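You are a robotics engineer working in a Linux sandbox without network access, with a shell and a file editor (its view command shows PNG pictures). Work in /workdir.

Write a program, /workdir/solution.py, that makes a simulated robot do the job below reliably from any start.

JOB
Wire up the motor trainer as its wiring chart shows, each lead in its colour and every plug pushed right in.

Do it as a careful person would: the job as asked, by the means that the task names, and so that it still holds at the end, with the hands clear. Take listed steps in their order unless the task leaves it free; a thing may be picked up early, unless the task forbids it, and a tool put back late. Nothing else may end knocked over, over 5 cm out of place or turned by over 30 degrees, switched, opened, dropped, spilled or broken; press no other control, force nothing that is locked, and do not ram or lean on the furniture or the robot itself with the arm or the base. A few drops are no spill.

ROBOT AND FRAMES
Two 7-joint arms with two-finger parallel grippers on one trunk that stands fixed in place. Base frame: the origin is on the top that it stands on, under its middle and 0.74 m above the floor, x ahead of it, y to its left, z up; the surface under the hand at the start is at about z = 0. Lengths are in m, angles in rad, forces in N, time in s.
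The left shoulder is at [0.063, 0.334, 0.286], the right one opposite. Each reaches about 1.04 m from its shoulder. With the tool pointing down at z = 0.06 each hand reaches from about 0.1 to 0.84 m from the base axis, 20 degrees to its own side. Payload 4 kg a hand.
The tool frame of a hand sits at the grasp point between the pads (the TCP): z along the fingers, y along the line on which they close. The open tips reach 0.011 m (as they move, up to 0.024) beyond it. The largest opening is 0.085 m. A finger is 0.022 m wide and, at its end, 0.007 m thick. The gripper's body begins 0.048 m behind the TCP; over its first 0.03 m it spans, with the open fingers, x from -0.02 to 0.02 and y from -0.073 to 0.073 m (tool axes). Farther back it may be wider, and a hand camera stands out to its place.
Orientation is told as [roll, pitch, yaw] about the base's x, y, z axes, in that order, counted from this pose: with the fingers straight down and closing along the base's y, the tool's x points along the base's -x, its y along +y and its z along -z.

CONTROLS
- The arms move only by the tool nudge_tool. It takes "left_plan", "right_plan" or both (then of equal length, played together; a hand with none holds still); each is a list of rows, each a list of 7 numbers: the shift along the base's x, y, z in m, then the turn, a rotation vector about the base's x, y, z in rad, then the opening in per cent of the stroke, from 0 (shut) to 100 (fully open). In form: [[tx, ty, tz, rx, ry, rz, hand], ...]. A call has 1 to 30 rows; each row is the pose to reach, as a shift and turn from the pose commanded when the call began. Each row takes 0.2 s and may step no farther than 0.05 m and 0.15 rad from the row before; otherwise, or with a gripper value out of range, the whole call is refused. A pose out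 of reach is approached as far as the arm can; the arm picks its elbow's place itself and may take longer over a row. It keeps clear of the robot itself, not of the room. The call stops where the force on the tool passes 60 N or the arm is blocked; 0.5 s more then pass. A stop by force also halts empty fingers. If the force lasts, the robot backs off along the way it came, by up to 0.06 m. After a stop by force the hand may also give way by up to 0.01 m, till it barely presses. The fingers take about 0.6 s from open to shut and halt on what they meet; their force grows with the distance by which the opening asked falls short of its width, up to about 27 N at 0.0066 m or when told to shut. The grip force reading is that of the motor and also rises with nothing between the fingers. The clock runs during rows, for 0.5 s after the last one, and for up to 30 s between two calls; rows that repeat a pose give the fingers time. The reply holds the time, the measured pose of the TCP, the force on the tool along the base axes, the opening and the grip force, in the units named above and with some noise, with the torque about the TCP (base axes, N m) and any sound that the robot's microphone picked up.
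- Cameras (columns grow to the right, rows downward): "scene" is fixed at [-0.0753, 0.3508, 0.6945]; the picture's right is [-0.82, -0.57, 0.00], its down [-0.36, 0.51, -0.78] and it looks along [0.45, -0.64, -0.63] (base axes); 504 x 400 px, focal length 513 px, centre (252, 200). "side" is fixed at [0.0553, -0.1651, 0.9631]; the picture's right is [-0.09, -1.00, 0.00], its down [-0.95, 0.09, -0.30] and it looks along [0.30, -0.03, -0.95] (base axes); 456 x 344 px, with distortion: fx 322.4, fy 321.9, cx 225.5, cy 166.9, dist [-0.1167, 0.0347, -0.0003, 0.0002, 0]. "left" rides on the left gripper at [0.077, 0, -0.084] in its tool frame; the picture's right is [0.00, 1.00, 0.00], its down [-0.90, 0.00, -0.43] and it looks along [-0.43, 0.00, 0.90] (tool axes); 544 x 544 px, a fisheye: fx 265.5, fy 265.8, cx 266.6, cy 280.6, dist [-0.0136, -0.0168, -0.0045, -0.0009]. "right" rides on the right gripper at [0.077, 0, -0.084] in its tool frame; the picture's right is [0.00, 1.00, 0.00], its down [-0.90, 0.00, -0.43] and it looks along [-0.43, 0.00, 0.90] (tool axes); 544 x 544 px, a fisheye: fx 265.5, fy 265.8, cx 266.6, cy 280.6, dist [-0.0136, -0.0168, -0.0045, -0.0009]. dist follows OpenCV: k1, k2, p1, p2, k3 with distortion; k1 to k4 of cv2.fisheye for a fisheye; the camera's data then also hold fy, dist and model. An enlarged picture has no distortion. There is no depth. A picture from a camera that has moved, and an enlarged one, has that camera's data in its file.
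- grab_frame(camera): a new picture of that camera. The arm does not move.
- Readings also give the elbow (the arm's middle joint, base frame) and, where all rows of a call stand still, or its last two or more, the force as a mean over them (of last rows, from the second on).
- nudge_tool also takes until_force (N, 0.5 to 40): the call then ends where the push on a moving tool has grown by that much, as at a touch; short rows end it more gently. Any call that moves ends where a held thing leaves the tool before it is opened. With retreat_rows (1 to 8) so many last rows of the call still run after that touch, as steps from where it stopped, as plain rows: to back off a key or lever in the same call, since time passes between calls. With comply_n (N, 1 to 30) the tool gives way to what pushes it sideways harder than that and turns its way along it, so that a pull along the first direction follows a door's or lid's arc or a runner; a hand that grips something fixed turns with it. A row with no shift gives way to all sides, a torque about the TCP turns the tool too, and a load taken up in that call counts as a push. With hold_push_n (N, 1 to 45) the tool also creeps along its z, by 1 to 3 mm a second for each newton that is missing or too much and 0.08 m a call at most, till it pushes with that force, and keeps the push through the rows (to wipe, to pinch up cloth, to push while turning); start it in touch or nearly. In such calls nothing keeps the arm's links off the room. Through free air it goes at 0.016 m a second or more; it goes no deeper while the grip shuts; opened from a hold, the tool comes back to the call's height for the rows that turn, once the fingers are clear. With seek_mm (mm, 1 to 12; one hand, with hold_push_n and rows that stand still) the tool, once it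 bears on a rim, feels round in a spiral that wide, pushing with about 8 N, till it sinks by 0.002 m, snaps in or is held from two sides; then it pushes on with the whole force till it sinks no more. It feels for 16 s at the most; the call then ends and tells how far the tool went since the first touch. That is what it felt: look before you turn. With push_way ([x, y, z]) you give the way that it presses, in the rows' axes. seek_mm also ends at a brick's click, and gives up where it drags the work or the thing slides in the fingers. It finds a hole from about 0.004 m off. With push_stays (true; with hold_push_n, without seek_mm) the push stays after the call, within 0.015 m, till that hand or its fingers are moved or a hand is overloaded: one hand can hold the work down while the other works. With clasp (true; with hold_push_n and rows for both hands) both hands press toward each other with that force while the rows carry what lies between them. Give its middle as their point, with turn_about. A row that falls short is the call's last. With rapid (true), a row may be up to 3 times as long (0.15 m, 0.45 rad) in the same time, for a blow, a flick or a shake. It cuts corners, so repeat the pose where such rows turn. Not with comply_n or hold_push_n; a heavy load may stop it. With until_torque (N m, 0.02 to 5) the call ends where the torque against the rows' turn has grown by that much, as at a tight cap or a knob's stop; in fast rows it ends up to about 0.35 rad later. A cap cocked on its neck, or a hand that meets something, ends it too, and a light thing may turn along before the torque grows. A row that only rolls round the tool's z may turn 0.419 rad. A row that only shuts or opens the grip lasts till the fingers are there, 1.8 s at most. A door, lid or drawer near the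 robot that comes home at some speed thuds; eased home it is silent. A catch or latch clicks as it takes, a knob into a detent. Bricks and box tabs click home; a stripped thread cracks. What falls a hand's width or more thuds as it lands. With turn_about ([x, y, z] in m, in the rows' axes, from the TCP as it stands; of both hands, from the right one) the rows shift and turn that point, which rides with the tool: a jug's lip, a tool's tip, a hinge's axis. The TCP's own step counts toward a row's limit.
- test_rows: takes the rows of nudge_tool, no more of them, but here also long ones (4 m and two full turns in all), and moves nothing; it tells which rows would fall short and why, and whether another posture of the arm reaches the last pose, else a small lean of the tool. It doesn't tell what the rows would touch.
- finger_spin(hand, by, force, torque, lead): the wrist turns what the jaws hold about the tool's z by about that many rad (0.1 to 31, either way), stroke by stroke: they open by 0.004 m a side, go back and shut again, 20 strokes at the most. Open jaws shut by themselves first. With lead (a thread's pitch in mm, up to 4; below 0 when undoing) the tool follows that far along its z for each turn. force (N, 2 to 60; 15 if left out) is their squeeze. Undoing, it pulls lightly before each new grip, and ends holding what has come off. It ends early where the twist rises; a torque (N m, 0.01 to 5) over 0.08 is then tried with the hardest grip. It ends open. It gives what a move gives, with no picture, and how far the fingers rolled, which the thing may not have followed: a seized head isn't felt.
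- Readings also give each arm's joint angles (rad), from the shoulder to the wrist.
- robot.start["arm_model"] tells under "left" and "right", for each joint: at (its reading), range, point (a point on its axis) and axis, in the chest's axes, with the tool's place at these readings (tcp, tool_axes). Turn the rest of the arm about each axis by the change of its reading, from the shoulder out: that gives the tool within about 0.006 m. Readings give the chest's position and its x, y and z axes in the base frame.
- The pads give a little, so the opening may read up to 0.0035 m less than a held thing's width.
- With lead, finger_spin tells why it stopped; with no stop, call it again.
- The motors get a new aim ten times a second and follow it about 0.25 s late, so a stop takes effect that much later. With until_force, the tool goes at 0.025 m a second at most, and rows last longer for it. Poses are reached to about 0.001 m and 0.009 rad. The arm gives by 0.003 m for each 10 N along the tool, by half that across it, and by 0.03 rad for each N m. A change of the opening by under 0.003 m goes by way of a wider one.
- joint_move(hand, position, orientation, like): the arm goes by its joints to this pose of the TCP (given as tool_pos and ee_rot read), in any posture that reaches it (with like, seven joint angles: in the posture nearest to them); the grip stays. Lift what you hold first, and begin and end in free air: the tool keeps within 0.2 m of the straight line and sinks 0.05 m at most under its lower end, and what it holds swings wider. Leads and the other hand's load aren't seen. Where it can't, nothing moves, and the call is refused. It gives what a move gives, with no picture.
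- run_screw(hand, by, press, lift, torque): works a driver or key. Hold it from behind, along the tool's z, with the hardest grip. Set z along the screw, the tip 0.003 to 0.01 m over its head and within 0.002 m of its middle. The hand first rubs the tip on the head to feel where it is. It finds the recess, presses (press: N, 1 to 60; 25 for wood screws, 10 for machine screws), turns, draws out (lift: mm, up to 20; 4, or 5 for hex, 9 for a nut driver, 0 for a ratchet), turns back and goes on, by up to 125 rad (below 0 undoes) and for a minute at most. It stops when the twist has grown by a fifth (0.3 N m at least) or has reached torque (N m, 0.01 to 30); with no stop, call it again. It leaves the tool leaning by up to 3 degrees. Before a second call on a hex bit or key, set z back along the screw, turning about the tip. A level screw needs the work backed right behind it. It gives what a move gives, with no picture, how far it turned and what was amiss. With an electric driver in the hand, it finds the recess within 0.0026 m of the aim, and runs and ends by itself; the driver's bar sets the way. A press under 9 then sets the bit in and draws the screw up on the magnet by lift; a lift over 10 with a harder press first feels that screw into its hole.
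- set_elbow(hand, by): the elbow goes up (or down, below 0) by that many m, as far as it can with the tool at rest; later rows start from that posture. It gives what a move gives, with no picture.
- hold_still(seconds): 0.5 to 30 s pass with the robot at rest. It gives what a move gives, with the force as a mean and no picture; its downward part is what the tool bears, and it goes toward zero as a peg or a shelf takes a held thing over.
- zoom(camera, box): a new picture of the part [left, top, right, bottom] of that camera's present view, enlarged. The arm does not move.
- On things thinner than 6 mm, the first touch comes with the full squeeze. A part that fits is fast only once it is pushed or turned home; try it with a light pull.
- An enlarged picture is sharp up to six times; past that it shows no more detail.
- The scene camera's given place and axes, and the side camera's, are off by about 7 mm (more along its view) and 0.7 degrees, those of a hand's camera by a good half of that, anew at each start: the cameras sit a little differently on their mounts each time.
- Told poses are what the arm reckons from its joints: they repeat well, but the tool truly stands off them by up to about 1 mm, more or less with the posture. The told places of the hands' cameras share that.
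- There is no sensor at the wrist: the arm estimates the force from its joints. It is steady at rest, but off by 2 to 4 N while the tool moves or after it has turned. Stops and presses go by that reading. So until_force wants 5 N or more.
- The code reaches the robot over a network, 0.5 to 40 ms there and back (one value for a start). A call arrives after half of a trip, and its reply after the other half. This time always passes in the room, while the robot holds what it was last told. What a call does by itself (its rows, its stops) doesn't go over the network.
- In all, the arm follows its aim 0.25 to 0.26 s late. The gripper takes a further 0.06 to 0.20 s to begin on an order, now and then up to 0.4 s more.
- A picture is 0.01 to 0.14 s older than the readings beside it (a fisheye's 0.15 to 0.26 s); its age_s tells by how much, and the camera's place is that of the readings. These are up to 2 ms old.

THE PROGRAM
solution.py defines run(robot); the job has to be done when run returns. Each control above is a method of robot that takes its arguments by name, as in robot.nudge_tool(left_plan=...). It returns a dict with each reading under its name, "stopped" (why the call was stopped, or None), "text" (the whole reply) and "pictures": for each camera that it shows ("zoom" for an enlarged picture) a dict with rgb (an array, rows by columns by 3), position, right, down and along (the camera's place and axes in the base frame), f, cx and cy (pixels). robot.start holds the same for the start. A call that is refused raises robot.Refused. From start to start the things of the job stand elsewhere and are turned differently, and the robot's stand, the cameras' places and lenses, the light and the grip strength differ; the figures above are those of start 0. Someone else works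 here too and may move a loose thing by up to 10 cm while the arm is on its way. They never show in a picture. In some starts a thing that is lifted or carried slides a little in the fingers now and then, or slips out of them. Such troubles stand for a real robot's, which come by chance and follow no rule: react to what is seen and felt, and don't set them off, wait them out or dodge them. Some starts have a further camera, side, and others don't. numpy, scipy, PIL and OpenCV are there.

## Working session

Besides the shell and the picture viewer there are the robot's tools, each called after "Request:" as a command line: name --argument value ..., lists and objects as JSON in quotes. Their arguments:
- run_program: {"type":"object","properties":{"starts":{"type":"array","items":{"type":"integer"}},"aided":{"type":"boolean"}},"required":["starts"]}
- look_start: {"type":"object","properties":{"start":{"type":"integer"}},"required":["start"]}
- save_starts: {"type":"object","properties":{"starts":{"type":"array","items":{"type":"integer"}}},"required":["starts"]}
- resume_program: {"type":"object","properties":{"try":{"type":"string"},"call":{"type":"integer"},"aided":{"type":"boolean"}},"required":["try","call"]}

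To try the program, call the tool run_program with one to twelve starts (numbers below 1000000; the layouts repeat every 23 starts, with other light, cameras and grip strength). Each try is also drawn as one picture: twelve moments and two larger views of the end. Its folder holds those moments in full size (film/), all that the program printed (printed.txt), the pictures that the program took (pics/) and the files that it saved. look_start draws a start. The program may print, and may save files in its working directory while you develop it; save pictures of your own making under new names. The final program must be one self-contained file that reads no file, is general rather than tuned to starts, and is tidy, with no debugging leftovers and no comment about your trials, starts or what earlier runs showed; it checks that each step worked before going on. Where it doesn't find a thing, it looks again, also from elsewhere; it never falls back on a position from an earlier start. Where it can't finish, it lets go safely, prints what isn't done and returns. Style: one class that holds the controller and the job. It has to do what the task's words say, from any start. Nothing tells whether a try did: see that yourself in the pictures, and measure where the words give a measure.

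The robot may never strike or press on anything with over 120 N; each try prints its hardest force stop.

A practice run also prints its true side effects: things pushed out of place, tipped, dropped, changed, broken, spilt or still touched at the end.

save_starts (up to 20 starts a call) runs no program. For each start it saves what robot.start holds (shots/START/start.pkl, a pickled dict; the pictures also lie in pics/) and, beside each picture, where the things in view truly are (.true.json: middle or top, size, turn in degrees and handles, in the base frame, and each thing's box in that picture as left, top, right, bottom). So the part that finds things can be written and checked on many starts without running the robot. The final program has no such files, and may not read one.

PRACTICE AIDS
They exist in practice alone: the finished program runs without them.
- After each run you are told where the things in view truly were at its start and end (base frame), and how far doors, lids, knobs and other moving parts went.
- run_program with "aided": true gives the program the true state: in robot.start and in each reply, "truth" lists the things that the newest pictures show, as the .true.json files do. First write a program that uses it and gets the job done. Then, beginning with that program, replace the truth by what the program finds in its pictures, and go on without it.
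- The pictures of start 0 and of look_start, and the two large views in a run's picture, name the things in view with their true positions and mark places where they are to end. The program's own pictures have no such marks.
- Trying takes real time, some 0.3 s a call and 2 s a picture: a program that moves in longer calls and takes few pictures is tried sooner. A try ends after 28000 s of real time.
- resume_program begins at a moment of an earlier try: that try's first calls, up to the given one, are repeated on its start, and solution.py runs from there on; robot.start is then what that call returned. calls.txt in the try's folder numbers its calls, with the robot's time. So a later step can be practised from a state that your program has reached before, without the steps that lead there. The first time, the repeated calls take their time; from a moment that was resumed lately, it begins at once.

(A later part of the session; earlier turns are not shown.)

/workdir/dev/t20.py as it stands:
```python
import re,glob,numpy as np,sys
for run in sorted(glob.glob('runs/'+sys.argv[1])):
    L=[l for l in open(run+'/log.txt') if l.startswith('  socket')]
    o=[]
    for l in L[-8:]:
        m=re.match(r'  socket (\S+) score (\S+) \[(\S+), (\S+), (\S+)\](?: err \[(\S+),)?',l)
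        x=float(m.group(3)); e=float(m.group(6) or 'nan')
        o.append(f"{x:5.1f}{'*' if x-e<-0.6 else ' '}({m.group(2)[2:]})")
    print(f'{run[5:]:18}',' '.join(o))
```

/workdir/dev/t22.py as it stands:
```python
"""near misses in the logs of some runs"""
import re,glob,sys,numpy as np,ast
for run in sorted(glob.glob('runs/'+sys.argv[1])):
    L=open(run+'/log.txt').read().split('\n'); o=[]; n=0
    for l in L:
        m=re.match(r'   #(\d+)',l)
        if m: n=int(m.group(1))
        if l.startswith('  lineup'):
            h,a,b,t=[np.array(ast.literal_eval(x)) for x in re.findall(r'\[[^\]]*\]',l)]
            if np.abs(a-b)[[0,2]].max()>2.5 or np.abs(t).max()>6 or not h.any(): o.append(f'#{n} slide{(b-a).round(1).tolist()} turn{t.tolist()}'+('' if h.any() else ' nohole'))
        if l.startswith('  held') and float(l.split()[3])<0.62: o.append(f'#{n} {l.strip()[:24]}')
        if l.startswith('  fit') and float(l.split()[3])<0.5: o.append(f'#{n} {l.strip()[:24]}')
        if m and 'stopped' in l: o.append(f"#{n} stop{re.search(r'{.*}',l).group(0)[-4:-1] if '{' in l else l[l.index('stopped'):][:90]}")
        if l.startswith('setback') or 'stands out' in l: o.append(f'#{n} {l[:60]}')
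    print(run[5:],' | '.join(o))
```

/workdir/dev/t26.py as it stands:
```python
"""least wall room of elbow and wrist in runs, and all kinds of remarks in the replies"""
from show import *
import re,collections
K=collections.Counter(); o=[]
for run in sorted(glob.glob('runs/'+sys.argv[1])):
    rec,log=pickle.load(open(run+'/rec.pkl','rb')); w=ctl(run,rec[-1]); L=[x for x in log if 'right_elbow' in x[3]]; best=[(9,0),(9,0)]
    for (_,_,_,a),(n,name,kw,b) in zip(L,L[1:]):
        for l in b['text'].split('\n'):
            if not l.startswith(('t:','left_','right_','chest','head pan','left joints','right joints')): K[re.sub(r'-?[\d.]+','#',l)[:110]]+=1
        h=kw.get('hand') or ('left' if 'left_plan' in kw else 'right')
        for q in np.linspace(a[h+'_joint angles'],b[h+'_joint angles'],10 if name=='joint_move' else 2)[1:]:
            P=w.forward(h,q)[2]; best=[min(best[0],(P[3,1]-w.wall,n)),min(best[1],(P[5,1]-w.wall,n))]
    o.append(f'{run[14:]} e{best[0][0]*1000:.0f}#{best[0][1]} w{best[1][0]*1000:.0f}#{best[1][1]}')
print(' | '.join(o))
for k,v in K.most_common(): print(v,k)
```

Request:
run_program --starts '[727654,714581,267785,88212,388463,36762,541384,611703,29552,829924,633605,554258]'

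```text
start 727654: the program ran to its end; ended at 365 s after 248 calls; force stops 0; side effects: none; picture: runs/022_start727654/film.png
truly, at the start (base frame, m): black lead middle [0.181, 0.016, 0.003]; black plug middle [0.272, 0.058, 0.006], turned -81.0 degrees; black plug middle [0.281, 0.005, 0.006], turned -81.0 degrees; red lead middle [0.249, -0.05, 0.003]; red plug middle [0.349, -0.044, 0.006], turned -102.0 degrees; red plug middle [0.338, -0.096, 0.006], turned -102.0 degrees; blue lead middle [0.228, -0.18, 0.003]; blue plug middle [0.328, -0.171, 0.006], turned -100.0 degrees; blue plug middle [0.319, -0.224, 0.006], turned -100.0 degrees; yellow lead middle [0.192, -0.283, 0.003]; yellow plug middle [0.29, -0.303, 0.006], turned -117.0 degrees; yellow plug middle [0.266, -0.351, 0.006], turned -117.0 degrees; wiring chart middle [0.597, -0.145, 0.133], turned -90.0 degrees; training arm turntable middle [0.325, 0.234, 0.079], turned to 40.0 degrees (shut -60.0, open 60.0); blue upper arm middle [0.298, 0.267, 0.131], turned to 43.0 degrees (shut 30.0, open 120.0)
truly, at the end (base frame, m): black lead middle [0.288, -0.07, 0.022]; black plug middle [0.382, -0.025, 0.036], turned -90.0 degrees; black plug middle [0.382, -0.115, 0.036], turned -90.0 degrees; red lead middle [0.288, -0.036, 0.02]; red plug middle [0.382, 0.01, 0.036], turned -90.0 degrees; red plug middle [0.382, -0.08, 0.036], turned -90.0 degrees; blue lead middle [0.287, -0.218, 0.019]; blue plug middle [0.382, -0.19, 0.036], turned -90.0 degrees; blue plug middle [0.382, -0.245, 0.036], turned -90.0 degrees; yellow lead middle [0.29, -0.218, 0.023]; yellow plug middle [0.382, -0.155, 0.036], turned -90.0 degrees; yellow plug middle [0.382, -0.28, 0.036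], turned -90.0 degrees
truly, parts that move: training arm turntable turns from -60 (shut) to 60 (open) degrees: 40 at the start, 40 to 40 on the way, 40 at the end; blue upper arm turns from 30 (shut) to 120 (open) degrees: 43 at the start, 43 to 43 on the way, 43 at the end; green forearm turns from -105 (shut) to 20 (open) degrees: -96 at the start, -96 to -96 on the way, -96 at the end
all eight plugs are in | seeks 0 pops 0 refused 0 leant 0

start 714581: the program ran to its end; ended at 388 s after 252 calls; force stops 0; side effects: none; picture: runs/022_start714581/film.png
truly, at the start (base frame, m): black lead middle [0.242, 0.067, 0.003]; black plug middle [0.341, 0.084, 0.006], turned -96.0 degrees; black plug middle [0.335, 0.03, 0.006], turned -96.0 degrees; red lead middle [0.252, -0.063, 0.004]; red plug middle [0.344, -0.021, 0.006], turned -76.0 degrees; red plug middle [0.351, -0.074, 0.006], turned -82.0 degrees; blue lead middle [0.245, -0.128, 0.003]; blue plug middle [0.345, -0.121, 0.006], turned -101.0 degrees; blue plug middle [0.334, -0.174, 0.006], turned -101.0 degrees; yellow lead middle [0.292, -0.264, 0.003]; yellow plug middle [0.389, -0.293, 0.006], turned -122.0 degrees; yellow plug middle [0.36, -0.339, 0.006], turned -122.0 degrees; wiring chart middle [0.647, -0.095, 0.133], turned -90.0 degrees; blue upper arm middle [0.348, 0.318, 0.131], turned to 43.0 degrees (shut 30.0, open 120.0); training arm turntable middle [0.375, 0.284, 0.079], turned to 40.0 degrees (shut -60.0, open 60.0); green forearm middle [0.317, 0.354, 0.163], turned to -96.0 degrees (shut -105.0, open 20.0)
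truly, at the end (base frame, m): black lead middle [0.339, -0.01, 0.02]; black plug middle [0.432, 0.025, 0.036], turned -91.0 degrees; black plug middle [0.432, -0.065, 0.036], turned -90.0 degrees; red lead middle [0.34, 0.003, 0.02]; red plug middle [0.432, 0.06, 0.036], turned -90.0 degrees; red plug middle [0.432, -0.03, 0.036], turned -90.0 degrees; blue lead middle [0.337, -0.168, 0.02]; blue plug middle [0.432, -0.14, 0.036], turned -90.0 degrees; blue plug middle [0.432, -0.195, 0.036], turned -90.0 degrees; yellow lead middle [0.34, -0.167, 0.023]; yellow plug middle [0.432, -0.105, 0.036], turned -90.0 degrees; yellow plug middle [0.432, -0.23, 0.036], turned -90.0 degrees
truly, parts that move: blue upper arm turns from 30 (shut) to 120 (open) degrees: 43 at the start, 43 to 43 on the way, 43 at the end; training arm turntable turns from -60 (shut) to 60 (open) degrees: 40 at the start, 40 to 40 on the way, 40 at the end; green forearm turns from -105 (shut) to 20 (open) degrees: -96 at the start, -96 to -96 on the way, -96 at the end; orange claw turns from -80 (shut) to 80 (open) degrees: 45 at the start, 45 to 45 on the way, 45 at the end
all eight plugs are in | seeks 0 pops 0 refused 0 leant 0

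start 267785: the program ran to its end; ended at 390 s after 298 calls; force stops 0; side effects: none; picture: runs/022_start267785/film.png
truly, at the start (base frame, m): black lead middle [0.233, 0.044, 0.003]; black plug middle [0.334, 0.048, 0.006], turned -103.0 degrees; black plug middle [0.322, -0.004, 0.006], turned -103.0 degrees; red lead middle [0.238, -0.042, 0.003]; red plug middle [0.337, -0.058, 0.006], turned -115.0 degrees; red plug middle [0.315, -0.107, 0.006], turned -115.0 degrees; blue lead middle [0.245, -0.17, 0.003]; blue plug middle [0.345, -0.169, 0.006], turned -105.0 degrees; blue plug middle [0.331, -0.221, 0.006], turned -105.0 degrees; yellow lead middle [0.235, -0.243, 0.003]; yellow plug middle [0.333, -0.268, 0.006], turned -120.0 degrees; yellow plug middle [0.305, -0.315, 0.006], turned -120.0 degrees; wiring chart middle [0.647, -0.142, 0.133], turned -89.0 degrees; blue upper arm middle [0.348, 0.268, 0.131], turned to 43.0 degrees (shut 30.0, open 120.0); training arm turntable middle [0.375, 0.234, 0.079], turned to 40.0 degrees (shut -60.0, open 60.0); green forearm middle [0.317, 0.304, 0.163], turned to -96.0 degrees (shut -105.0, open 20.0)
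truly, at the end (base frame, m): black lead middle [0.339, -0.06, 0.02]; black plug middle [0.432, -0.025, 0.036], turned -90.0 degrees; black plug middle [0.432, -0.115, 0.036], turned -90.0 degrees; red lead middle [0.34, -0.047, 0.019]; red plug middle [0.432, 0.01, 0.036], turned -90.0 degrees; red plug middle [0.432, -0.08, 0.036], turned -90.0 degrees; blue lead middle [0.337, -0.217, 0.019]; blue plug middle [0.432, -0.19, 0.036], turned -90.0 degrees; blue plug middle [0.432, -0.245, 0.036], turned -90.0 degrees; yellow lead middle [0.34, -0.217, 0.022]; yellow plug middle [0.432, -0.155, 0.036], turned -90.0 degrees; yellow plug middle [0.432, -0.28, 0.036], turned -90.0 degrees
truly, parts that move: blue upper arm turns from 30 (shut) to 120 (open) degrees: 43 at the start, 43 to 43 on the way, 43 at the end; training arm turntable turns from -60 (shut) to 60 (open) degrees: 40 at the start, 40 to 40 on the way, 40 at the end; green forearm turns from -105 (shut) to 20 (open) degrees: -96 at the start, -96 to -96 on the way, -96 at the end; orange claw turns from -80 (shut) to 80 (open) degrees: 45 at the start, 45 to 45 on the way, 45 at the end
all eight plugs are in | seeks 0 pops 0 refused 0 leant 0

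start 88212: the program ran to its end; ended at 338 s after 250 calls; force stops 0; side effects: none; picture: runs/022_start88212/film.png
truly, at the start (base frame, m): black lead middle [0.273, 0.004, 0.003]; black plug middle [0.37, 0.031, 0.006], turned -90.0 degrees; black plug middle [0.37, -0.023, 0.006], turned -90.0 degrees; red lead middle [0.245, -0.09, 0.003]; red plug middle [0.341, -0.058, 0.006], turned -87.0 degrees; red plug middle [0.344, -0.112, 0.006], turned -87.0 degrees; blue lead middle [0.275, -0.251, 0.003]; blue plug middle [0.341, -0.174, 0.006], turned -57.0 degrees; blue plug middle [0.37, -0.22, 0.006], turned -56.0 degrees; yellow lead middle [0.224, -0.256, 0.005]; yellow plug middle [0.321, -0.282, 0.006], turned -120.0 degrees; yellow plug middle [0.294, -0.326, 0.006], turned -119.0 degrees; wiring chart middle [0.647, -0.145, 0.133], turned -90.0 degrees; blue upper arm middle [0.348, 0.268, 0.131], turned to 43.0 degrees (shut 30.0, open 120.0); training arm turntable middle [0.375, 0.234, 0.079], turned to 40.0 degrees (shut -60.0, open 60.0); green forearm middle [0.317, 0.304, 0.163], turned to -96.0 degrees (shut -105.0, open 20.0)
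truly, at the end (base frame, m): black lead middle [0.338, -0.07, 0.021]; black plug middle [0.432, -0.025, 0.036], turned -90.0 degrees; black plug middle [0.432, -0.115, 0.036], turned -90.0 degrees; red lead middle [0.338, -0.036, 0.019]; red plug middle [0.432, 0.01, 0.036], turned -89.0 degrees; red plug middle [0.432, -0.08, 0.036], turned -90.0 degrees; blue lead middle [0.337, -0.217, 0.02]; blue plug middle [0.432, -0.19, 0.036], turned -90.0 degrees; blue plug middle [0.432, -0.245, 0.036], turned -90.0 degrees; yellow lead middle [0.34, -0.217, 0.022]; yellow plug middle [0.432, -0.155, 0.036], turned -90.0 degrees; yellow plug middle [0.432, -0.28, 0.036], turned -90.0 degrees
truly, parts that move: blue upper arm turns from 30 (shut) to 120 (open) degrees: 43 at the start, 43 to 43 on the way, 43 at the end; training arm turntable turns from -60 (shut) to 60 (open) degrees: 40 at the start, 40 to 40 on the way, 40 at the end; green forearm turns from -105 (shut) to 20 (open) degrees: -96 at the start, -96 to -96 on the way, -96 at the end; orange claw turns from -80 (shut) to 80 (open) degrees: 45 at the start, 45 to 45 on the way, 45 at the end
all eight plugs are in | seeks 0 pops 0 refused 0 leant 0

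start 388463: the program ran to its end; ended at 362 s after 250 calls; force stops 0; side effects: none; picture: runs/022_start388463/film.png
truly, at the start (base frame, m): black lead middle [0.211, 0.149, 0.003]; black plug middle [0.311, 0.138, 0.006], turned -112.0 degrees; black plug middle [0.292, 0.088, 0.006], turned -112.0 degrees; red lead middle [0.186, -0.008, 0.003]; red plug middle [0.284, 0.016, 0.006], turned -91.0 degrees; red plug middle [0.283, -0.038, 0.006], turned -91.0 degrees; blue lead middle [0.259, -0.102, 0.003]; blue plug middle [0.355, -0.133, 0.006], turned -123.0 degrees; blue plug middle [0.325, -0.178, 0.006], turned -123.0 degrees; yellow lead middle [0.134, -0.156, 0.003]; yellow plug middle [0.235, -0.157, 0.006], turned -106.0 degrees; yellow plug middle [0.22, -0.209, 0.006], turned -106.0 degrees; wiring chart middle [0.597, -0.095, 0.133], turned -90.0 degrees; training arm turntable middle [0.325, 0.284, 0.079], turned to 40.0 degrees (shut -60.0, open 60.0); blue upper arm middle [0.298, 0.318, 0.131], turned to 43.0 degrees (shut 30.0, open 120.0)
truly, at the end (base frame, m): black lead middle [0.288, -0.02, 0.022]; black plug middle [0.382, 0.025, 0.036], turned -91.0 degrees; black plug middle [0.382, -0.065, 0.036], turned -90.0 degrees; red lead middle [0.288, 0.015, 0.019]; red plug middle [0.382, 0.06, 0.036], turned -90.0 degrees; red plug middle [0.382, -0.03, 0.036], turned -90.0 degrees; blue lead middle [0.287, -0.167, 0.02]; blue plug middle [0.382, -0.14, 0.036], turned -90.0 degrees; blue plug middle [0.382, -0.195, 0.036], turned -90.0 degrees; yellow lead middle [0.291, -0.168, 0.021]; yellow plug middle [0.382, -0.105, 0.036], turned -91.0 degrees; yellow plug middle [0.382, -0.23, 0.036], turned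 -90.0 degrees
truly, parts that move: training arm turntable turns from -60 (shut) to 60 (open) degrees: 40 at the start, 40 to 40 on the way, 40 at the end; blue upper arm turns from 30 (shut) to 120 (open) degrees: 43 at the start, 43 to 43 on the way, 43 at the end; green forearm turns from -105 (shut) to 20 (open) degrees: -96 at the start, -96 to -96 on the way, -96 at the end; orange claw turns from -80 (shut) to 80 (open) degrees: 45 at the start, 45 to 45 on the way, 45 at the end
all eight plugs are in | seeks 0 pops 0 refused 0 leant 0

start 36762: the program ran to its end; ended at 377 s after 248 calls; force stops 0; side effects: none; picture: runs/022_start36762/film.png
truly, at the start (base frame, m): black lead middle [0.197, 0.179, 0.003]; black plug middle [0.293, 0.152, 0.006], turned -121.0 degrees; black plug middle [0.265, 0.105, 0.006], turned -121.0 degrees; red lead middle [0.169, -0.015, 0.003]; red plug middle [0.269, -0.018, 0.006], turned -107.0 degrees; red plug middle [0.253, -0.07, 0.006], turned -107.0 degrees; blue lead middle [0.164, -0.114, 0.003]; blue plug middle [0.265, -0.122, 0.006], turned -110.0 degrees; blue plug middle [0.246, -0.173, 0.006], turned -110.0 degrees; yellow lead middle [0.199, -0.344, 0.003]; yellow plug middle [0.274, -0.277, 0.006], turned -64.0 degrees; yellow plug middle [0.298, -0.326, 0.006], turned -64.0 degrees; wiring chart middle [0.54, -0.096, 0.133], turned -90.0 degrees; blue upper arm middle [0.248, 0.317, 0.131], turned to 43.0 degrees (shut 30.0, open 120.0); training arm turntable middle [0.275, 0.284, 0.079], turned to 40.0 degrees (shut -60.0, open 60.0)
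truly, at the end (base frame, m): black lead middle [0.238, -0.02, 0.021]; black plug middle [0.332, 0.025, 0.036], turned -90.0 degrees; black plug middle [0.332, -0.065, 0.036], turned -90.0 degrees; red lead middle [0.238, 0.015, 0.019]; red plug middle [0.332, 0.06, 0.036], turned -90.0 degrees; red plug middle [0.332, -0.03, 0.036], turned -90.0 degrees; blue lead middle [0.237, -0.168, 0.019]; blue plug middle [0.332, -0.14, 0.036], turned -90.0 degrees; blue plug middle [0.332, -0.195, 0.036], turned -90.0 degrees; yellow lead middle [0.24, -0.167, 0.023]; yellow plug middle [0.332, -0.105, 0.036], turned -90.0 degrees; yellow plug middle [0.332, -0.23, 0.036], turned -90.0 degrees
truly, parts that move: blue upper arm turns from 30 (shut) to 120 (open) degrees: 43 at the start, 43 to 43 on the way, 43 at the end; training arm turntable turns from -60 (shut) to 60 (open) degrees: 40 at the start, 40 to 40 on the way, 40 at the end; green forearm turns from -105 (shut) to 20 (open) degrees: -96 at the start, -96 to -96 on the way, -96 at the end; orange claw turns from -80 (shut) to 80 (open) degrees: 45 at the start, 45 to 45 on the way, 45 at the end
all eight plugs are in | seeks 0 pops 0 refused 0 leant 0

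start 541384: the program ran to its end; ended at 401 s after 252 calls; force stops 0; side effects: none; picture: runs/022_start541384/film.png
truly, at the start (base frame, m): black lead middle [0.233, 0.003, 0.003]; black plug middle [0.334, -0.005, 0.006], turned -110.0 degrees; black plug middle [0.315, -0.055, 0.006], turned -110.0 degrees; red lead middle [0.189, -0.178, 0.003]; red plug middle [0.267, -0.115, 0.006], turned -66.0 degrees; red plug middle [0.288, -0.164, 0.006], turned -66.0 degrees; blue lead middle [0.251, -0.28, 0.003]; blue plug middle [0.344, -0.242, 0.006], turned -83.0 degrees; blue plug middle [0.351, -0.295, 0.006], turned -83.0 degrees; yellow lead middle [0.222, -0.404, 0.003]; yellow plug middle [0.304, -0.347, 0.006], turned -71.0 degrees; yellow plug middle [0.322, -0.398, 0.006], turned -71.0 degrees; wiring chart middle [0.594, -0.199, 0.133], turned -92.0 degrees; blue upper arm middle [0.298, 0.218, 0.131], turned to 43.0 degrees (shut 30.0, open 120.0); training arm turntable middle [0.325, 0.184, 0.079], turned to 40.0 degrees (shut -60.0, open 60.0); green forearm middle [0.267, 0.254, 0.163], turned to -96.0 degrees (shut -105.0, open 20.0)
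truly, at the end (base frame, m): black lead middle [0.288, -0.12, 0.022]; black plug middle [0.382, -0.075, 0.036], turned -90.0 degrees; black plug middle [0.382, -0.165, 0.036], turned -90.0 degrees; red lead middle [0.288, -0.085, 0.02]; red plug middle [0.382, -0.04, 0.036], turned -90.0 degrees; red plug middle [0.382, -0.13, 0.036], turned -90.0 degrees; blue lead middle [0.287, -0.267, 0.02]; blue plug middle [0.382, -0.24, 0.036], turned -90.0 degrees; blue plug middle [0.382, -0.295, 0.036], turned -90.0 degrees; yellow lead middle [0.29, -0.267, 0.023]; yellow plug middle [0.382, -0.205, 0.036], turned -90.0 degrees; yellow plug middle [0.382, -0.33, 0.036], turned -90.0 degrees
truly, parts that move: blue upper arm turns from 30 (shut) to 120 (open) degrees: 43 at the start, 43 to 43 on the way, 43 at the end; training arm turntable turns from -60 (shut) to 60 (open) degrees: 40 at the start, 40 to 40 on the way, 40 at the end; green forearm turns from -105 (shut) to 20 (open) degrees: -96 at the start, -96 to -96 on the way, -96 at the end
all eight plugs are in | seeks 0 pops 0 refused 0 leant 0

start 611703: the program ran to its end; ended at 391 s after 267 calls; force stops 0; side effects: none; picture: runs/022_start611703/film.png
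truly, at the start (base frame, m): black lead middle [0.242, 0.06, 0.003]; black plug middle [0.33, 0.109, 0.006], turned -76.0 degrees; black plug middle [0.342, 0.057, 0.006], turned -76.0 degrees; red lead middle [0.222, -0.081, 0.003]; red plug middle [0.308, -0.025, 0.006], turned -69.0 degrees; red plug middle [0.32, -0.075, 0.006], turned -71.0 degrees; blue lead middle [0.215, -0.16, 0.003]; blue plug middle [0.306, -0.124, 0.006], turned -83.0 degrees; blue plug middle [0.316, -0.171, 0.006], turned -86.0 degrees; yellow lead middle [0.209, -0.288, 0.003]; yellow plug middle [0.294, -0.235, 0.006], turned -74.0 degrees; yellow plug middle [0.31, -0.287, 0.006], turned -74.0 degrees; wiring chart middle [0.597, -0.095, 0.133], turned -90.0 degrees
truly, at the end (base frame, m): black lead middle [0.288, -0.013, 0.022]; black plug middle [0.382, 0.025, 0.036], turned -90.0 degrees; black plug middle [0.382, -0.065, 0.036], turned -90.0 degrees; red lead middle [0.288, 0.014, 0.02]; red plug middle [0.382, 0.06, 0.036], turned -90.0 degrees; red plug middle [0.382, -0.03, 0.036], turned -90.0 degrees; blue lead middle [0.287, -0.168, 0.021]; blue plug middle [0.382, -0.14, 0.036], turned -90.0 degrees; blue plug middle [0.382, -0.195, 0.036], turned -90.0 degrees; yellow lead middle [0.291, -0.167, 0.019]; yellow plug middle [0.382, -0.105, 0.036], turned -90.0 degrees; yellow plug middle [0.382, -0.23, 0.036], turned -90.0 degrees
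truly, parts that move: training arm turntable turns from -60 (shut) to 60 (open) degrees: 40 at the start, 40 to 40 on the way, 40 at the end; blue upper arm turns from 30 (shut) to 120 (open) degrees: 43 at the start, 43 to 43 on the way, 43 at the end; green forearm turns from -105 (shut) to 20 (open) degrees: -96 at the start, -96 to -96 on the way, -96 at the end
setback: the red plug had to be set aside first
all eight plugs are in | seeks 0 pops 0 refused 0 leant 0

start 29552: the program ran to its end; ended at 369 s after 252 calls; force stops 0; side effects: none; picture: runs/022_start29552/film.png
truly, at the start (base frame, m): black lead middle [0.148, -0.009, 0.004]; black plug middle [0.24, 0.033, 0.006], turned -81.0 degrees; black plug middle [0.248, -0.021, 0.006], turned -81.0 degrees; red lead middle [0.23, -0.024, 0.003]; red plug middle [0.322, 0.018, 0.006], turned -81.0 degrees; red plug middle [0.33, -0.035, 0.006], turned -81.0 degrees; blue lead middle [0.241, -0.115, 0.003]; blue plug middle [0.34, -0.099, 0.006], turned -96.0 degrees; blue plug middle [0.334, -0.153, 0.006], turned -96.0 degrees; yellow lead middle [0.243, -0.308, 0.003]; yellow plug middle [0.338, -0.273, 0.006], turned -85.0 degrees; yellow plug middle [0.342, -0.327, 0.006], turned -85.0 degrees; wiring chart middle [0.597, -0.145, 0.133], turned -90.0 degrees; training arm turntable middle [0.325, 0.234, 0.079], turned to 40.0 degrees (shut -60.0, open 60.0); blue upper arm middle [0.298, 0.268, 0.131], turned to 43.0 degrees (shut 30.0, open 120.0)
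truly, at the end (base frame, m): black lead middle [0.288, -0.07, 0.021]; black plug middle [0.382, -0.025, 0.036], turned -90.0 degrees; black plug middle [0.382, -0.115, 0.036], turned -90.0 degrees; red lead middle [0.288, -0.035, 0.019]; red plug middle [0.382, 0.01, 0.036], turned -90.0 degrees; red plug middle [0.382, -0.08, 0.036], turned -90.0 degrees; blue lead middle [0.287, -0.218, 0.021]; blue plug middle [0.382, -0.19, 0.036], turned -90.0 degrees; blue plug middle [0.382, -0.245, 0.036], turned -90.0 degrees; yellow lead middle [0.291, -0.217, 0.019]; yellow plug middle [0.382, -0.155, 0.036], turned -90.0 degrees; yellow plug middle [0.382, -0.28, 0.036], turned -90.0 degrees
truly, parts that move: training arm turntable turns from -60 (shut) to 60 (open) degrees: 40 at the start, 40 to 40 on the way, 40 at the end; blue upper arm turns from 30 (shut) to 120 (open) degrees: 43 at the start, 43 to 43 on the way, 43 at the end; green forearm turns from -105 (shut) to 20 (open) degrees: -96 at the start, -96 to -96 on the way, -96 at the end; orange claw turns from -80 (shut) to 80 (open) degrees: 45 at the start, 45 to 45 on the way, 45 at the end
all eight plugs are in | seeks 0 pops 0 refused 0 leant 0

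start 829924: the program ran to its end; ended at 392 s after 267 calls; force stops 0; side effects: none; picture: runs/022_start829924/film.png
truly, at the start (base frame, m): black lead middle [0.202, 0.107, 0.003]; black plug middle [0.303, 0.111, 0.006], turned -104.0 degrees; black plug middle [0.29, 0.058, 0.006], turned -104.0 degrees; red lead middle [0.193, -0.017, 0.003]; red plug middle [0.288, 0.015, 0.006], turned -87.0 degrees; red plug middle [0.291, -0.039, 0.006], turned -87.0 degrees; blue lead middle [0.194, -0.104, 0.003]; blue plug middle [0.294, -0.108, 0.006], turned -108.0 degrees; blue plug middle [0.278, -0.159, 0.006], turned -108.0 degrees; yellow lead middle [0.186, -0.283, 0.003]; yellow plug middle [0.267, -0.223, 0.006], turned -69.0 degrees; yellow plug middle [0.286, -0.274, 0.006], turned -69.0 degrees; wiring chart middle [0.604, -0.107, 0.133], turned -90.0 degrees; training arm turntable middle [0.325, 0.284, 0.079], turned to 40.0 degrees (shut -60.0, open 60.0); blue upper arm middle [0.298, 0.317, 0.131], turned to 43.0 degrees (shut 30.0, open 120.0)
truly, at the end (base frame, m): black lead middle [0.289, -0.01, 0.02]; black plug middle [0.382, 0.025, 0.036], turned -91.0 degrees; black plug middle [0.382, -0.065, 0.036], turned -90.0 degrees; red lead middle [0.29, 0.003, 0.019]; red plug middle [0.382, 0.06, 0.036], turned -90.0 degrees; red plug middle [0.382, -0.03, 0.036], turned -90.0 degrees; blue lead middle [0.287, -0.168, 0.021]; blue plug middle [0.382, -0.14, 0.036], turned -91.0 degrees; blue plug middle [0.382, -0.195, 0.036], turned -90.0 degrees; yellow lead middle [0.291, -0.167, 0.02]; yellow plug middle [0.382, -0.105, 0.036], turned -90.0 degrees; yellow plug middle [0.382, -0.23, 0.036], turned -90.0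 degrees
truly, parts that move: training arm turntable turns from -60 (shut) to 60 (open) degrees: 40 at the start, 40 to 40 on the way, 40 at the end; blue upper arm turns from 30 (shut) to 120 (open) degrees: 43 at the start, 43 to 43 on the way, 43 at the end; green forearm turns from -105 (shut) to 20 (open) degrees: -96 at the start, -96 to -96 on the way, -96 at the end; orange claw turns from -80 (shut) to 80 (open) degrees: 45 at the start, 45 to 45 on the way, 45 at the end
all eight plugs are in | seeks 0 pops 0 refused 0 leant 0

start 633605: the program ran to its end; ended at 367 s after 251 calls; force stops 0; side effects: none; picture: runs/022_start633605/film.png
truly, at the start (base frame, m): black lead middle [0.189, 0.042, 0.003]; black plug middle [0.274, 0.096, 0.006], turned -73.0 degrees; black plug middle [0.29, 0.044, 0.006], turned -73.0 degrees; red lead middle [0.249, -0.055, 0.003]; red plug middle [0.348, -0.037, 0.006], turned -95.0 degrees; red plug middle [0.343, -0.091, 0.006], turned -95.0 degrees; blue lead middle [0.215, -0.134, 0.003]; blue plug middle [0.315, -0.134, 0.006], turned -105.0 degrees; blue plug middle [0.301, -0.186, 0.006], turned -105.0 degrees; yellow lead middle [0.199, -0.264, 0.003]; yellow plug middle [0.299, -0.272, 0.006], turned -110.0 degrees; yellow plug middle [0.281, -0.323, 0.006], turned -110.0 degrees; wiring chart middle [0.597, -0.095, 0.133], turned -90.0 degrees; training arm turntable middle [0.325, 0.284, 0.079], turned to 40.0 degrees (shut -60.0, open 60.0); blue upper arm middle [0.298, 0.317, 0.131], turned to 43.0 degrees (shut 30.0, open 120.0)
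truly, at the end (base frame, m): black lead middle [0.289, -0.011, 0.021]; black plug middle [0.382, 0.025, 0.036], turned -90.0 degrees; black plug middle [0.382, -0.065, 0.036], turned -90.0 degrees; red lead middle [0.29, 0.003, 0.02]; red plug middle [0.382, 0.06, 0.036], turned -90.0 degrees; red plug middle [0.382, -0.03, 0.036], turned -90.0 degrees; blue lead middle [0.287, -0.168, 0.02]; blue plug middle [0.382, -0.14, 0.036], turned -90.0 degrees; blue plug middle [0.382, -0.195, 0.036], turned -90.0 degrees; yellow lead middle [0.29, -0.167, 0.022]; yellow plug middle [0.382, -0.105, 0.036], turned -90.0 degrees; yellow plug middle [0.382, -0.23, 0.036], turned -90.0 degrees
truly, parts that move: training arm turntable turns from -60 (shut) to 60 (open) degrees: 40 at the start, 40 to 40 on the way, 40 at the end; blue upper arm turns from 30 (shut) to 120 (open) degrees: 43 at the start, 43 to 43 on the way, 43 at the end; green forearm turns from -105 (shut) to 20 (open) degrees: -96 at the start, -96 to -96 on the way, -96 at the end
all eight plugs are in | seeks 0 pops 0 refused 0 leant 0

start 554258: the program ran to its end; ended at 372 s after 248 calls; force stops 0; side effects: none; picture: runs/022_start554258/film.png
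truly, at the start (base frame, m): black lead middle [0.197, 0.03, 0.003]; black plug middle [0.283, 0.083, 0.006], turned -74.0 degrees; black plug middle [0.298, 0.031, 0.006], turned -74.0 degrees; red lead middle [0.246, -0.049, 0.003]; red plug middle [0.346, -0.032, 0.006], turned -96.0 degrees; red plug middle [0.34, -0.086, 0.006], turned -96.0 degrees; blue lead middle [0.205, -0.167, 0.003]; blue plug middle [0.3, -0.135, 0.006], turned -87.0 degrees; blue plug middle [0.303, -0.189, 0.006], turned -87.0 degrees; yellow lead middle [0.244, -0.281, 0.003]; yellow plug middle [0.344, -0.27, 0.006], turned -99.0 degrees; yellow plug middle [0.335, -0.324, 0.006], turned -99.0 degrees; wiring chart middle [0.594, -0.093, 0.133], turned -88.0 degrees; blue upper arm middle [0.298, 0.317, 0.131], turned to 43.0 degrees (shut 30.0, open 120.0); training arm turntable middle [0.325, 0.284, 0.079], turned to 40.0 degrees (shut -60.0, open 60.0); green forearm middle [0.267, 0.354, 0.163], turned to -96.0 degrees (shut -105.0, open 20.0)
truly, at the end (base frame, m): black lead middle [0.289, -0.01, 0.021]; black plug middle [0.382, 0.025, 0.036], turned -90.0 degrees; black plug middle [0.382, -0.065, 0.036], turned -90.0 degrees; red lead middle [0.29, 0.003, 0.02]; red plug middle [0.382, 0.06, 0.036], turned -90.0 degrees; red plug middle [0.382, -0.03, 0.036], turned -90.0 degrees; blue lead middle [0.287, -0.168, 0.02]; blue plug middle [0.382, -0.14, 0.036], turned -90.0 degrees; blue plug middle [0.382, -0.195, 0.036], turned -90.0 degrees; yellow lead middle [0.29, -0.167, 0.022]; yellow plug middle [0.382, -0.105, 0.036], turned -90.0 degrees; yellow plug middle [0.382, -0.23, 0.036], turned -90.0 degrees
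truly, parts that move: blue upper arm turns from 30 (shut) to 120 (open) degrees: 43 at the start, 43 to 43 on the way, 43 at the end; training arm turntable turns from -60 (shut) to 60 (open) degrees: 40 at the start, 40 to 40 on the way, 40 at the end; green forearm turns from -105 (shut) to 20 (open) degrees: -96 at the start, -96 to -96 on the way, -96 at the end; orange claw turns from -80 (shut) to 80 (open) degrees: 45 at the start, 45 to 45 on the way, 45 at the end
all eight plugs are in | seeks 0 pops 0 refused 0 leant 0
```

```bash
cd /workdir; python dev/t22.py 'runs/022_*' 2>&1 | tail -40; python dev/t26.py 'runs/022_*' 2>&1 | tail -20; python dev/t20.py 'runs/022_*' 2>&1 | tail -14
```

```text
(no output)
```

```bash
cd /workdir; grep -v '^   #' runs/022_start267785/log.txt | cut -c1-170 | head -150
```

```text
wall -0.492
  dots 10 {'12V': 'red', '0V': 'black', 'V+': 'red', 'GND': 'black', 'A': 'yellow', 'B': 'blue', 'M1': 'blue', 'M2': 'yellow'}
  dots 10 {'12V': 'red', '0V': 'black', 'V+': 'red', 'GND': 'black', 'A': 'yellow', 'B': 'blue', 'M1': 'blue', 'M2': 'yellow'}
the chart shows: red in 12V, black in 0V, red in V+, black in GND, yellow in A, blue in B, blue in M1, yellow in M2
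coarse [450.0, -148.0, 0.0] 2.7755575615628914e-16
CAL left [445.6, -144.6, 0.0] 0.0002 [-0.2, -2.2, -0.8, 1.0, 1.2, 4.1]
coarse [450.0, -148.0, 0.0] 2.7755575615628914e-16
CAL right [444.2, -145.1, -0.0] 0.0009 [-0.5, 2.0, 0.4, -4.9, -4.6, -1.1]
  found red 1.29 [-107.0, 89.0] 
  found red 1.29 [-131.0, 41.0] 
  found black 1.24 [-124.0, 143.0] 
  found black 1.13 [-112.0, 197.0] 
  found blue 1.29 [-115.0, -75.0] 
  found blue 1.28 [-101.0, -22.0] 
  found yellow 1.3 [-112.0, -123.0] 
  found yellow 1.29 [-139.0, -169.0] 
MOVE red [-131.0, 41.0] yaw -22 -> V+ hind 1.16 cost 0.08 ('left', -0.004, 0.0, False, None) 0.4s
  fit1 red score 1.00 [-131.9, 39.5, 5.3] 
  fit2 red score 1.00 [-131.9, 39.5, 6.6] 
  WAY 0.06 ('left', -0.004, 0.0, False, None) landing [0.0, 0.0]
  exit [0.0, 0.0]
  held red score 0.86 
  lineup hole [-0.0, 0.6, 0.4] grip [-4.4, -0.0, 19.5] -> [-5.1, 0.8, 19.5] turn [-0.0, 0.0, 0.2]
  depth 14.0
the red plug snapped into V+
  found red 1.29 [-44.0, 113.0] 
  found black 1.24 [-124.0, 143.0] 
  found black 1.13 [-110.0, 195.0] 
  found blue 1.29 [-116.0, -75.0] 
  found blue 1.29 [-100.0, -24.0] 
  found yellow 1.3 [-112.0, -123.0] 
  found yellow 1.29 [-140.0, -169.0] 
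MOVE red [-44.0, 113.0] yaw 8 -> 12V hind 1.03 cost 0.07 ('left', -0.004, 0.0, False, None) 0.4s
  fit1 red score 1.00 [-48.0, 111.8, 7.7] 
  fit2 red score 1.00 [-47.9, 111.8, 7.4] 
  WAY 0.05 ('left', -0.004, 0.0, False, None) landing [0.0, 0.0]
  exit [0.0, 0.0]
  held red score 0.85 
  lineup hole [-0.0, 0.4, 0.5] grip [-3.8, -0.0, 19.9] -> [-4.0, 0.8, 19.5] turn [-0.0, 0.1, -0.0]
  depth 15.2
the red plug snapped into 12V
  found black 1.16 [-110.0, 195.0] 
  found black 0.84 [-121.0, 141.0] 
  found blue 1.29 [-116.0, -75.0] 
  found blue 1.29 [-100.0, -24.0] 
  found yellow 1.3 [-112.0, -123.0] 
  found yellow 1.29 [-140.0, -169.0] 
  found black 1.14 [-112.0, 194.0] 
  found black 0.67 [-124.0, 140.0] 
  found black 0.94 [-121.0, 143.0] 
  found black 0.57 [-139.0, 147.0] 
  found black 1.16 [-110.0, 195.0] 
  found black 0.79 [-119.0, 140.0] 
MOVE blue [-100.0, -24.0] yaw -15 -> B hind 0.97 cost 0.30 ('left', -0.004, 0.0, False, None) 0.5s
  fit1 blue score 1.00 [-101.4, -23.1, 5.0] 
  fit2 blue score 1.00 [-101.5, -23.1, 6.4] 
  WAY 0.28 ('left', -0.004, 0.0, False, None) landing [0.0, 0.0]
  exit [0.0, 0.0]
  held blue score 0.87 
  lineup hole [-0.0, 0.4, 0.4] grip [-4.0, -0.0, 20.3] -> [-4.1, 0.7, 20.3] turn [-0.0, 0.2, 0.3]
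  depth 14.7
the blue plug snapped into B
  found black 1.16 [-110.0, 195.0] 
  found black 0.84 [-121.0, 140.0] 
  found blue 1.29 [-82.0, -118.0] 
  found yellow 1.3 [-112.0, -123.0] 
  found yellow 1.3 [-140.0, -169.0] 
  found black 1.16 [-110.0, 194.0] 
  found black 0.66 [-124.0, 140.0] 
  found black 0.98 [-121.0, 143.0] 
  found black 0.57 [-107.0, 137.0] 
  found black 1.14 [-109.0, 194.0] 
  found black 0.8 [-119.0, 140.0] 
MOVE blue [-82.0, -118.0] yaw -37 -> M1 hind 0.58 cost 0.69 ('left', -0.004, 0.0, False, None) 0.3s
  fit1 blue score 1.00 [-84.0, -115.8, 7.2] 
  fit2 blue score 1.00 [-84.1, -115.7, 7.5] 
  WAY 1.45 ('left', -0.001, 0.0, False, None) landing [22.0, 0.0]
  exit [0.0, 0.0]
  held blue score 0.89 
  lineup hole [-0.0, 0.3, 0.3] grip [-0.7, 0.0, 22.8] -> [-2.3, 0.7, 22.8] turn [0.0, -0.3, 0.2]
  depth 13.6
the blue plug snapped into M1
  found black 1.13 [-112.0, 195.0] 
  found black 0.84 [-121.0, 141.0] 
  found yellow 1.29 [-118.0, -120.0] 
  found yellow 1.29 [-140.0, -169.0] 
  found black 1.16 [-110.0, 192.0] 
  found black 0.66 [-124.0, 140.0] 
  found black 0.99 [-124.0, 141.0] 
  found black 0.58 [-131.0, 149.0] 
  found black 1.12 [-107.0, 194.0] 
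  found black 0.78 [-119.0, 140.0] 
MOVE black [-121.0, 141.0] yaw -15 -> GND hind 1.17 cost 0.12 ('left', -0.004, 0.0, False, None) 0.3s
  fit1 black score 0.86 [-124.8, 141.5, 4.3] 
  fit2 black score 0.79 [-125.0, 141.6, 6.4] 
  WAY 0.57 ('left', -0.004, 0.0, False, None) landing [44.0, -0.0]
  exit [8.0, -12.0]
  held black score 0.72 
  lineup hole [-0.0, 0.6, 0.7] grip [-4.2, -0.0, 22.0] -> [-4.7, 1.1, 22.2] turn [0.0, 1.0, -0.3]
  depth 14.8
the black plug snapped into GND
  found black 1.22 [-95.0, 201.0] 
  found yellow 1.3 [-116.0, -120.0] 
  found yellow 1.29 [-139.0, -169.0] 
MOVE black [-95.0, 201.0] yaw 53 -> 0V hind 0.46 cost 0.10 ('left', -0.004, 0.0, False, None) 0.1s
  fit1 black score 1.00 [-97.0, 197.6, 5.7] 
  fit2 black score 0.89 [-97.2, 197.5, 10.4] 
  WAY 0.13 ('left', -0.004, 0.0, False, None) landing [0.0, 0.0]
  exit [0.0, 0.0]
  held black score 0.75 
  held black score 0.74 
  lineup hole [-0.0, 0.6, 0.9] grip [-4.2, -0.0, 16.5] -> [-4.1, 1.2, 20.2] turn [0.0, 3.3, -0.2]
  depth 15.3
the black plug snapped into 0V
  found yellow 1.3 [-118.0, -120.0] 
  found yellow 1.29 [-140.0, -169.0] 
MOVE yellow [-118.0, -120.0] yaw -30 -> A hind 0.82 cost 0.48 ('left', -0.004, 0.0, False, None) 0.2s
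  fit1 yellow score 1.00 [-118.4, -119.2, 4.6] 
  fit2 yellow score 1.00 [-118.4, -119.3, 6.0] 
  WAY 0.61 ('left', -0.004, 0.0, False, None) landing [14.0, -0.0]
  exit [0.0, 0.0]
  held yellow score 0.86 
  lineup hole [-0.0, 0.3, 0.6] grip [-3.7, 0.0, 22.5] -> [-4.6, 0.6, 22.5] turn [-0.0, -0.0, 0.4]
  depth 13.9
the yellow plug snapped into A
  found yellow 1.28 [-133.0, -169.0] 
MOVE yellow [-133.0, -169.0] yaw -67 -> M2 hind 0.37 cost 1.27 ('left', -0.004, -0.15, False, None) 0.6s
  fit1 yellow score 1.00 [-135.3, -165.7, 4.7] 
  fit2 yellow score 0.97 [-135.3, -165.5, 8.8] 
  WAY 1.33 ('left', -0.004, -0.15, False, None) landing [0.0, 0.0]
  exit [0.0, 0.0]
  held yellow score 0.85 
  lineup hole [-0.0, 0.5, 0.7] grip [-3.5, -0.0, 22.4] -> [-7.2, 0.7, 22.7] turn [-0.1, -0.3, -0.4]
  depth 12.0
the yellow plug snapped into M2
  socket 12V score 0.93 [0.8, 0.6, 0.4] 
  socket 0V score 0.97 [0.9, 0.8, 0.1] 
  socket V+ score 0.97 [0.9, 0.4, 0.1] 
  socket GND score 0.93 [0.9, 0.5, 0.0] 
  socket A score 0.90 [0.4, 0.5, 0.6] 
  socket B score 0.93 [0.5, 0.6, 0.1] 
  socket M1 score 0.93 [0.5, 0.4, 0.1] 
  socket M2 score 0.96 [0.4, 0.5, 0.3] 
all eight plugs are in
```

```bash
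cd /workdir; head -20 dev/t22.py; echo ----; head -20 dev/t26.py; echo ----; head -12 dev/t20.py
```

```text
"""near misses in the logs of some runs"""
import re,glob,sys,numpy as np,ast
for run in sorted(glob.glob('runs/'+sys.argv[1])):
    L=open(run+'/log.txt').read().split('\n'); o=[]; n=0
    for l in L:
        m=re.match(r'   #(\d+)',l)
        if m: n=int(m.group(1))
        if l.startswith('  lineup'):
            h,a,b,t=[np.array(ast.literal_eval(x)) for x in re.findall(r'\[[^\]]*\]',l)]
            if np.abs(a-b)[[0,2]].max()>2.5 or np.abs(t).max()>6 or not h.any(): o.append(f'#{n} slide{(b-a).round(1).tolist()} turn{t.tolist()}'+('' if h.any() else ' nohole'))
        if l.startswith('  held') and float(l.split()[3])<0.62: o.append(f'#{n} {l.strip()[:24]}')
        if l.startswith('  fit') and float(l.split()[3])<0.5: o.append(f'#{n} {l.strip()[:24]}')
        if m and 'stopped' in l: o.append(f"#{n} stop{re.search(r'{.*}',l).group(0)[-4:-1] if '{' in l else l[l.index('stopped'):][:90]}")
        if l.startswith('setback') or 'stands out' in l: o.append(f'#{n} {l[:60]}')
    print(run[5:],' | '.join(o))
----
"""least wall room of elbow and wrist in runs, and all kinds of remarks in the replies"""
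from show import *
import re,collections
K=collections.Counter(); o=[]
for run in sorted(glob.glob('runs/'+sys.argv[1])):
    rec,log=pickle.load(open(run+'/rec.pkl','rb')); w=ctl(run,rec[-1]); L=[x for x in log if 'right_elbow' in x[3]]; best=[(9,0),(9,0)]
    for (_,_,_,a),(n,name,kw,b) in zip(L,L[1:]):
        for l in b['text'].split('\n'):
            if not l.startswith(('t:','left_','right_','chest','head pan','left joints','right joints')): K[re.sub(r'-?[\d.]+','#',l)[:110]]+=1
        h=kw.get('hand') or ('left' if 'left_plan' in kw else 'right')
        for q in np.linspace(a[h+'_joint angles'],b[h+'_joint angles'],10 if name=='joint_move' else 2)[1:]:
            P=w.forward(h,q)[2]; best=[min(best[0],(P[3,1]-w.wall,n)),min(best[1],(P[5,1]-w.wall,n))]
    o.append(f'{run[14:]} e{best[0][0]*1000:.0f}#{best[0][1]} w{best[1][0]*1000:.0f}#{best[1][1]}')
print(' | '.join(o))
for k,v in K.most_common(): print(v,k)
----
import re,glob,numpy as np,sys
for run in sorted(glob.glob('runs/'+sys.argv[1])):
    L=[l for l in open(run+'/log.txt') if l.startswith('  socket')]
    o=[]
    for l in L[-8:]:
        m=re.match(r'  socket (\S+) score (\S+) \[(\S+), (\S+), (\S+)\](?: err \[(\S+),)?',l)
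        x=float(m.group(3)); e=float(m.group(6) or 'nan')
        o.append(f"{x:5.1f}{'*' if x-e<-0.6 else ' '}({m.group(2)[2:]})")
    print(f'{run[5:]:18}',' '.join(o))
```

```bash
cd /workdir; python dev/t22.py '022_*' 2>&1 | cut -c1-330; python dev/t26.py '022_*' 2>&1 | tail -20; python dev/t20.py '022_*' 2>&1 | tail -14
```

```text
022_start267785 #229 slide[0.1, 1.2, 3.7] turn[0.0, 3.3, -0.2] | #278 slide[-3.7, 0.7, 0.3] turn[-0.1, -0.3, -0.4]
022_start29552 #184 held black score 0.60
022_start36762 
022_start388463 #230 slide[1.7, 1.8, 6.4] turn[0.0, 3.1, -0.8]
022_start541384 
022_start554258 #180 slide[0.5, 1.2, 3.1] turn[0.0, 3.3, -0.4]
022_start611703 #229 setback: the red plug had to be set aside first
022_start633605 
022_start714581 #182 slide[1.0, 0.9, 2.9] turn[0.1, 5.2, -1.7]
022_start727654 
022_start829924 #247 slide[0.8, 1.1, 4.8] turn[0.1, 4.2, -0.8]
022_start88212 #133 slide[-0.3, 1.7, 2.7] turn[0.0, 2.2, -0.0] | #230 slide[-3.2, 2.0, 0.3] turn[-0.1, -0.6, -0.7]
267785 e144#42 w164#42 | 29552 e148#42 w179#223 | 36762 e98#42 w130#3 | 388463 e95#28 w135#42 | 541384 e145#28 w100#223 | 554258 e96#28 w136#3 | 611703 e94#28 w130#3 | 633605 e93#28 w133#42 | 714581 e97#252 w100#224 | 727654 e152#31 w172#219 | 829924 e101#28 w142#42 | 88212 e151#42 w171#42
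96 heard: snap
022_start267785      0.8 (93)   0.9 (97)   0.9 (97)   0.9 (93)   0.4 (90)   0.5 (93)   0.5 (93)   0.4 (96)
022_start29552       0.6 (95)   0.7 (69)   0.7 (97)   0.6 (94)  -0.1 (88)  -0.0 (82)  -0.0 (95)  -0.1 (93)
022_start36762       1.6 (89)   1.8 (95)   1.8 (75)   1.7 (94)   0.3 (90)   0.3 (81)   0.2 (92)   0.1 (93)
022_start388463      0.5 (85)   0.6 (77)   0.7 (97)   0.6 (94)   1.2 (85)   1.3 (74)   1.3 (94)   1.3 (97)
022_start541384     -0.4 (92)   0.3 (93)   0.2 (99)   0.1 (96)   0.6 (87)   0.8 (94)   0.7 (94)   0.8 (92)
022_start554258      0.7 (91)   0.8 (97)   0.8 (97)   0.8 (92)   0.7 (86)   0.8 (93)   0.9 (95)   0.8 (94)
022_start611703      0.7 (87)   0.7 (72)   0.7 (97)   0.7 (96)   0.5 (88)   0.7 (80)   0.7 (94)   0.6 (92)
022_start633605      0.6 (89)   0.9 (95)   0.9 (97)   0.8 (94)   0.4 (87)   0.6 (79)   0.5 (95)   0.5 (94)
022_start714581      1.4 (93)   1.6 (78)   1.5 (82)   1.5 (93)   0.6 (86)   0.7 (73)   0.6 (92)   0.7 (97)
022_start727654      0.9 (74)   0.9 (77)   0.9 (97)   0.6 (97)   0.3 (90)   0.5 (86)   0.4 (96)   0.4 (92)
022_start829924      0.7 (95)   0.7 (85)   0.8 (97)   0.6 (94)   0.4 (86)   0.6 (74)   0.6 (93)   0.5 (97)
022_start88212       0.7 (87)   0.9 (97)   0.8 (97)   0.8 (95)   0.3 (89)   0.4 (96)   0.4 (97)   0.3 (97)
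```

```bash
cd /workdir; awk 'length>120{print NR": "$0}' dev/main.py
```

```text
17: INKS = np.array([(0.2, 0.69, 0.69), (0.58, 0.58, 0.58), (0.83, 0.53, 0.15), (0.08, 0.25, 0.96)])   # the light that each swallows
136:         value = np.clip((-tone.mean(-1) - 0.2) / 0.6, 0, 1.2) * np.clip(warmth / 0.1, 0, 1) * np.clip((0.65 - warmth) / 0.2, 0, 1)
215:                 "tcp": chest + np.array(model["tcp"]) @ chest_axes, "tool": (np.array(model["tool_axes"]) @ chest_axes).T}
311:         for extra, yaw, pitch in ((0.0, 0.0, 0.0), (0.15, 0.6, 0.0), (0.15, -0.6, 0.0), (0.3, 0.0, -0.25), (0.4, 1.2, 0.0)):
431:         """The room to spare, from the bench and from all that is fixed, while the joints go from one posture to another."""
433:         return min(min(position[2] - 0.09, points[3, 1] - self.wall - 0.09, self.gap((position, tool), self.opening[hand]) - 0.005)
441:         """The least distance from the hand to what is fixed: the trainer, its seated plugs, its neighbours and the wall."""
448:                 balls += [(x * 0.007, side * (half + 0.004), 0.018, 0.004), (x * 0.005, side * (half + 0.008), 0.002, 0.007),
449:                           (x * 0.005, side * (half + 0.009), -0.012, 0.008), (x * 0.005, side * (half + 0.016), -0.034, 0.015)]
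606:         return [(np.array([columns[column], rows[row]]), COLOURS[(INKS @ ink[row, column]).argmax()]) for row, column in peaks[:80]]
707:             return np.r_[np.ravel(errors) / 0.4, v[:3] / 0.004, v[3:6] / 0.007, v[8] / 0.0004, (v[9] - yaw) / doubt, v[10:] / 0.0004]
741:         bulky = cv2.dilate(cv2.morphologyEx(not_bench, cv2.MORPH_OPEN, disc(int(0.032 / cell))), disc(int(0.012 / cell)))
765:         maps = [(cv2.GaussianBlur(colour_map(view["tone"], colour), (0, 0), 1.2), cv2.GaussianBlur(view["tone"], (0, 0), 1.2),
793:                 worth = np.where(np.abs(normals @ along) > 0.5 * np.linalg.norm(along), 4, 1) * ~metal    # the ends count most
827:             views = [self.look_closely(self.at(0, y / 2 + offset, 0) + tile @ self.facing().T) for offset in (-0.22, 0.22, 0.0)]
851:                     if guess.colour == plug.colour and np.linalg.norm(guess.centre - plug.centre) < 0.025), key=lambda fit: fit.score)
856:         sides.sort(key=lambda side: side @ (plug.centre - shoulder) + 2 * max(self.in_trainer(plug.centre + side)[0] + 0.04, 0))
858:             views.append(self.look_closely(plug.centre + box_corners((-0.04, -0.02, 0), (0.04, 0.02, 0.01)) @ plug.frame.T))
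868:         neighbours = [fit for fit in nearby if fit.score > 0.5 and np.linalg.norm((fit.centre - plug.centre)[:2]) > 0.01]
944:                         + 0.2 * sum(h == hand for h, _ in tried) ** 2 + 0.4 * sum(abs(p - place) < 0.005 for _, p in tried) ** 2)
948:                     options += [Way(cost + 3 * abs(lean) + 5 + 0.3 * flipped - share, hand, place, lean, flipped, share, None)
994:         moves = [(self.hindrance(plug, name), plug, name) for plug in self.loose for name in self.open_sockets(plug.colour)]
1014:             cost = 0.5 * abs(along) + 5 * (along != 0) + across_plug[row + along + 13:row + 13].sum()   # shoved against its tail
1023:             if (self.is_clear([grasp, self.backed_off(grasp, 0, slide), self.backed_off(grasp, 0.014, slide)], READY_OPENING)
1104:             self.must_move(self.holding(grip, hole - square[:, 0] * (PLUG_TIP + STAND_OFF), square), speed=0.05, settle=2)
1192:             self.in_doubt |= self.aim[self.hand][0][2] < SAFE_HEIGHT / 2      # down among the leads, it may have moved others
1217:         return (plug, -stray[0]) if plug.score > 0.4 and abs(stray[1]) < 0.002 and -0.014 < stray[0] < 0.003 else (None, None)
```

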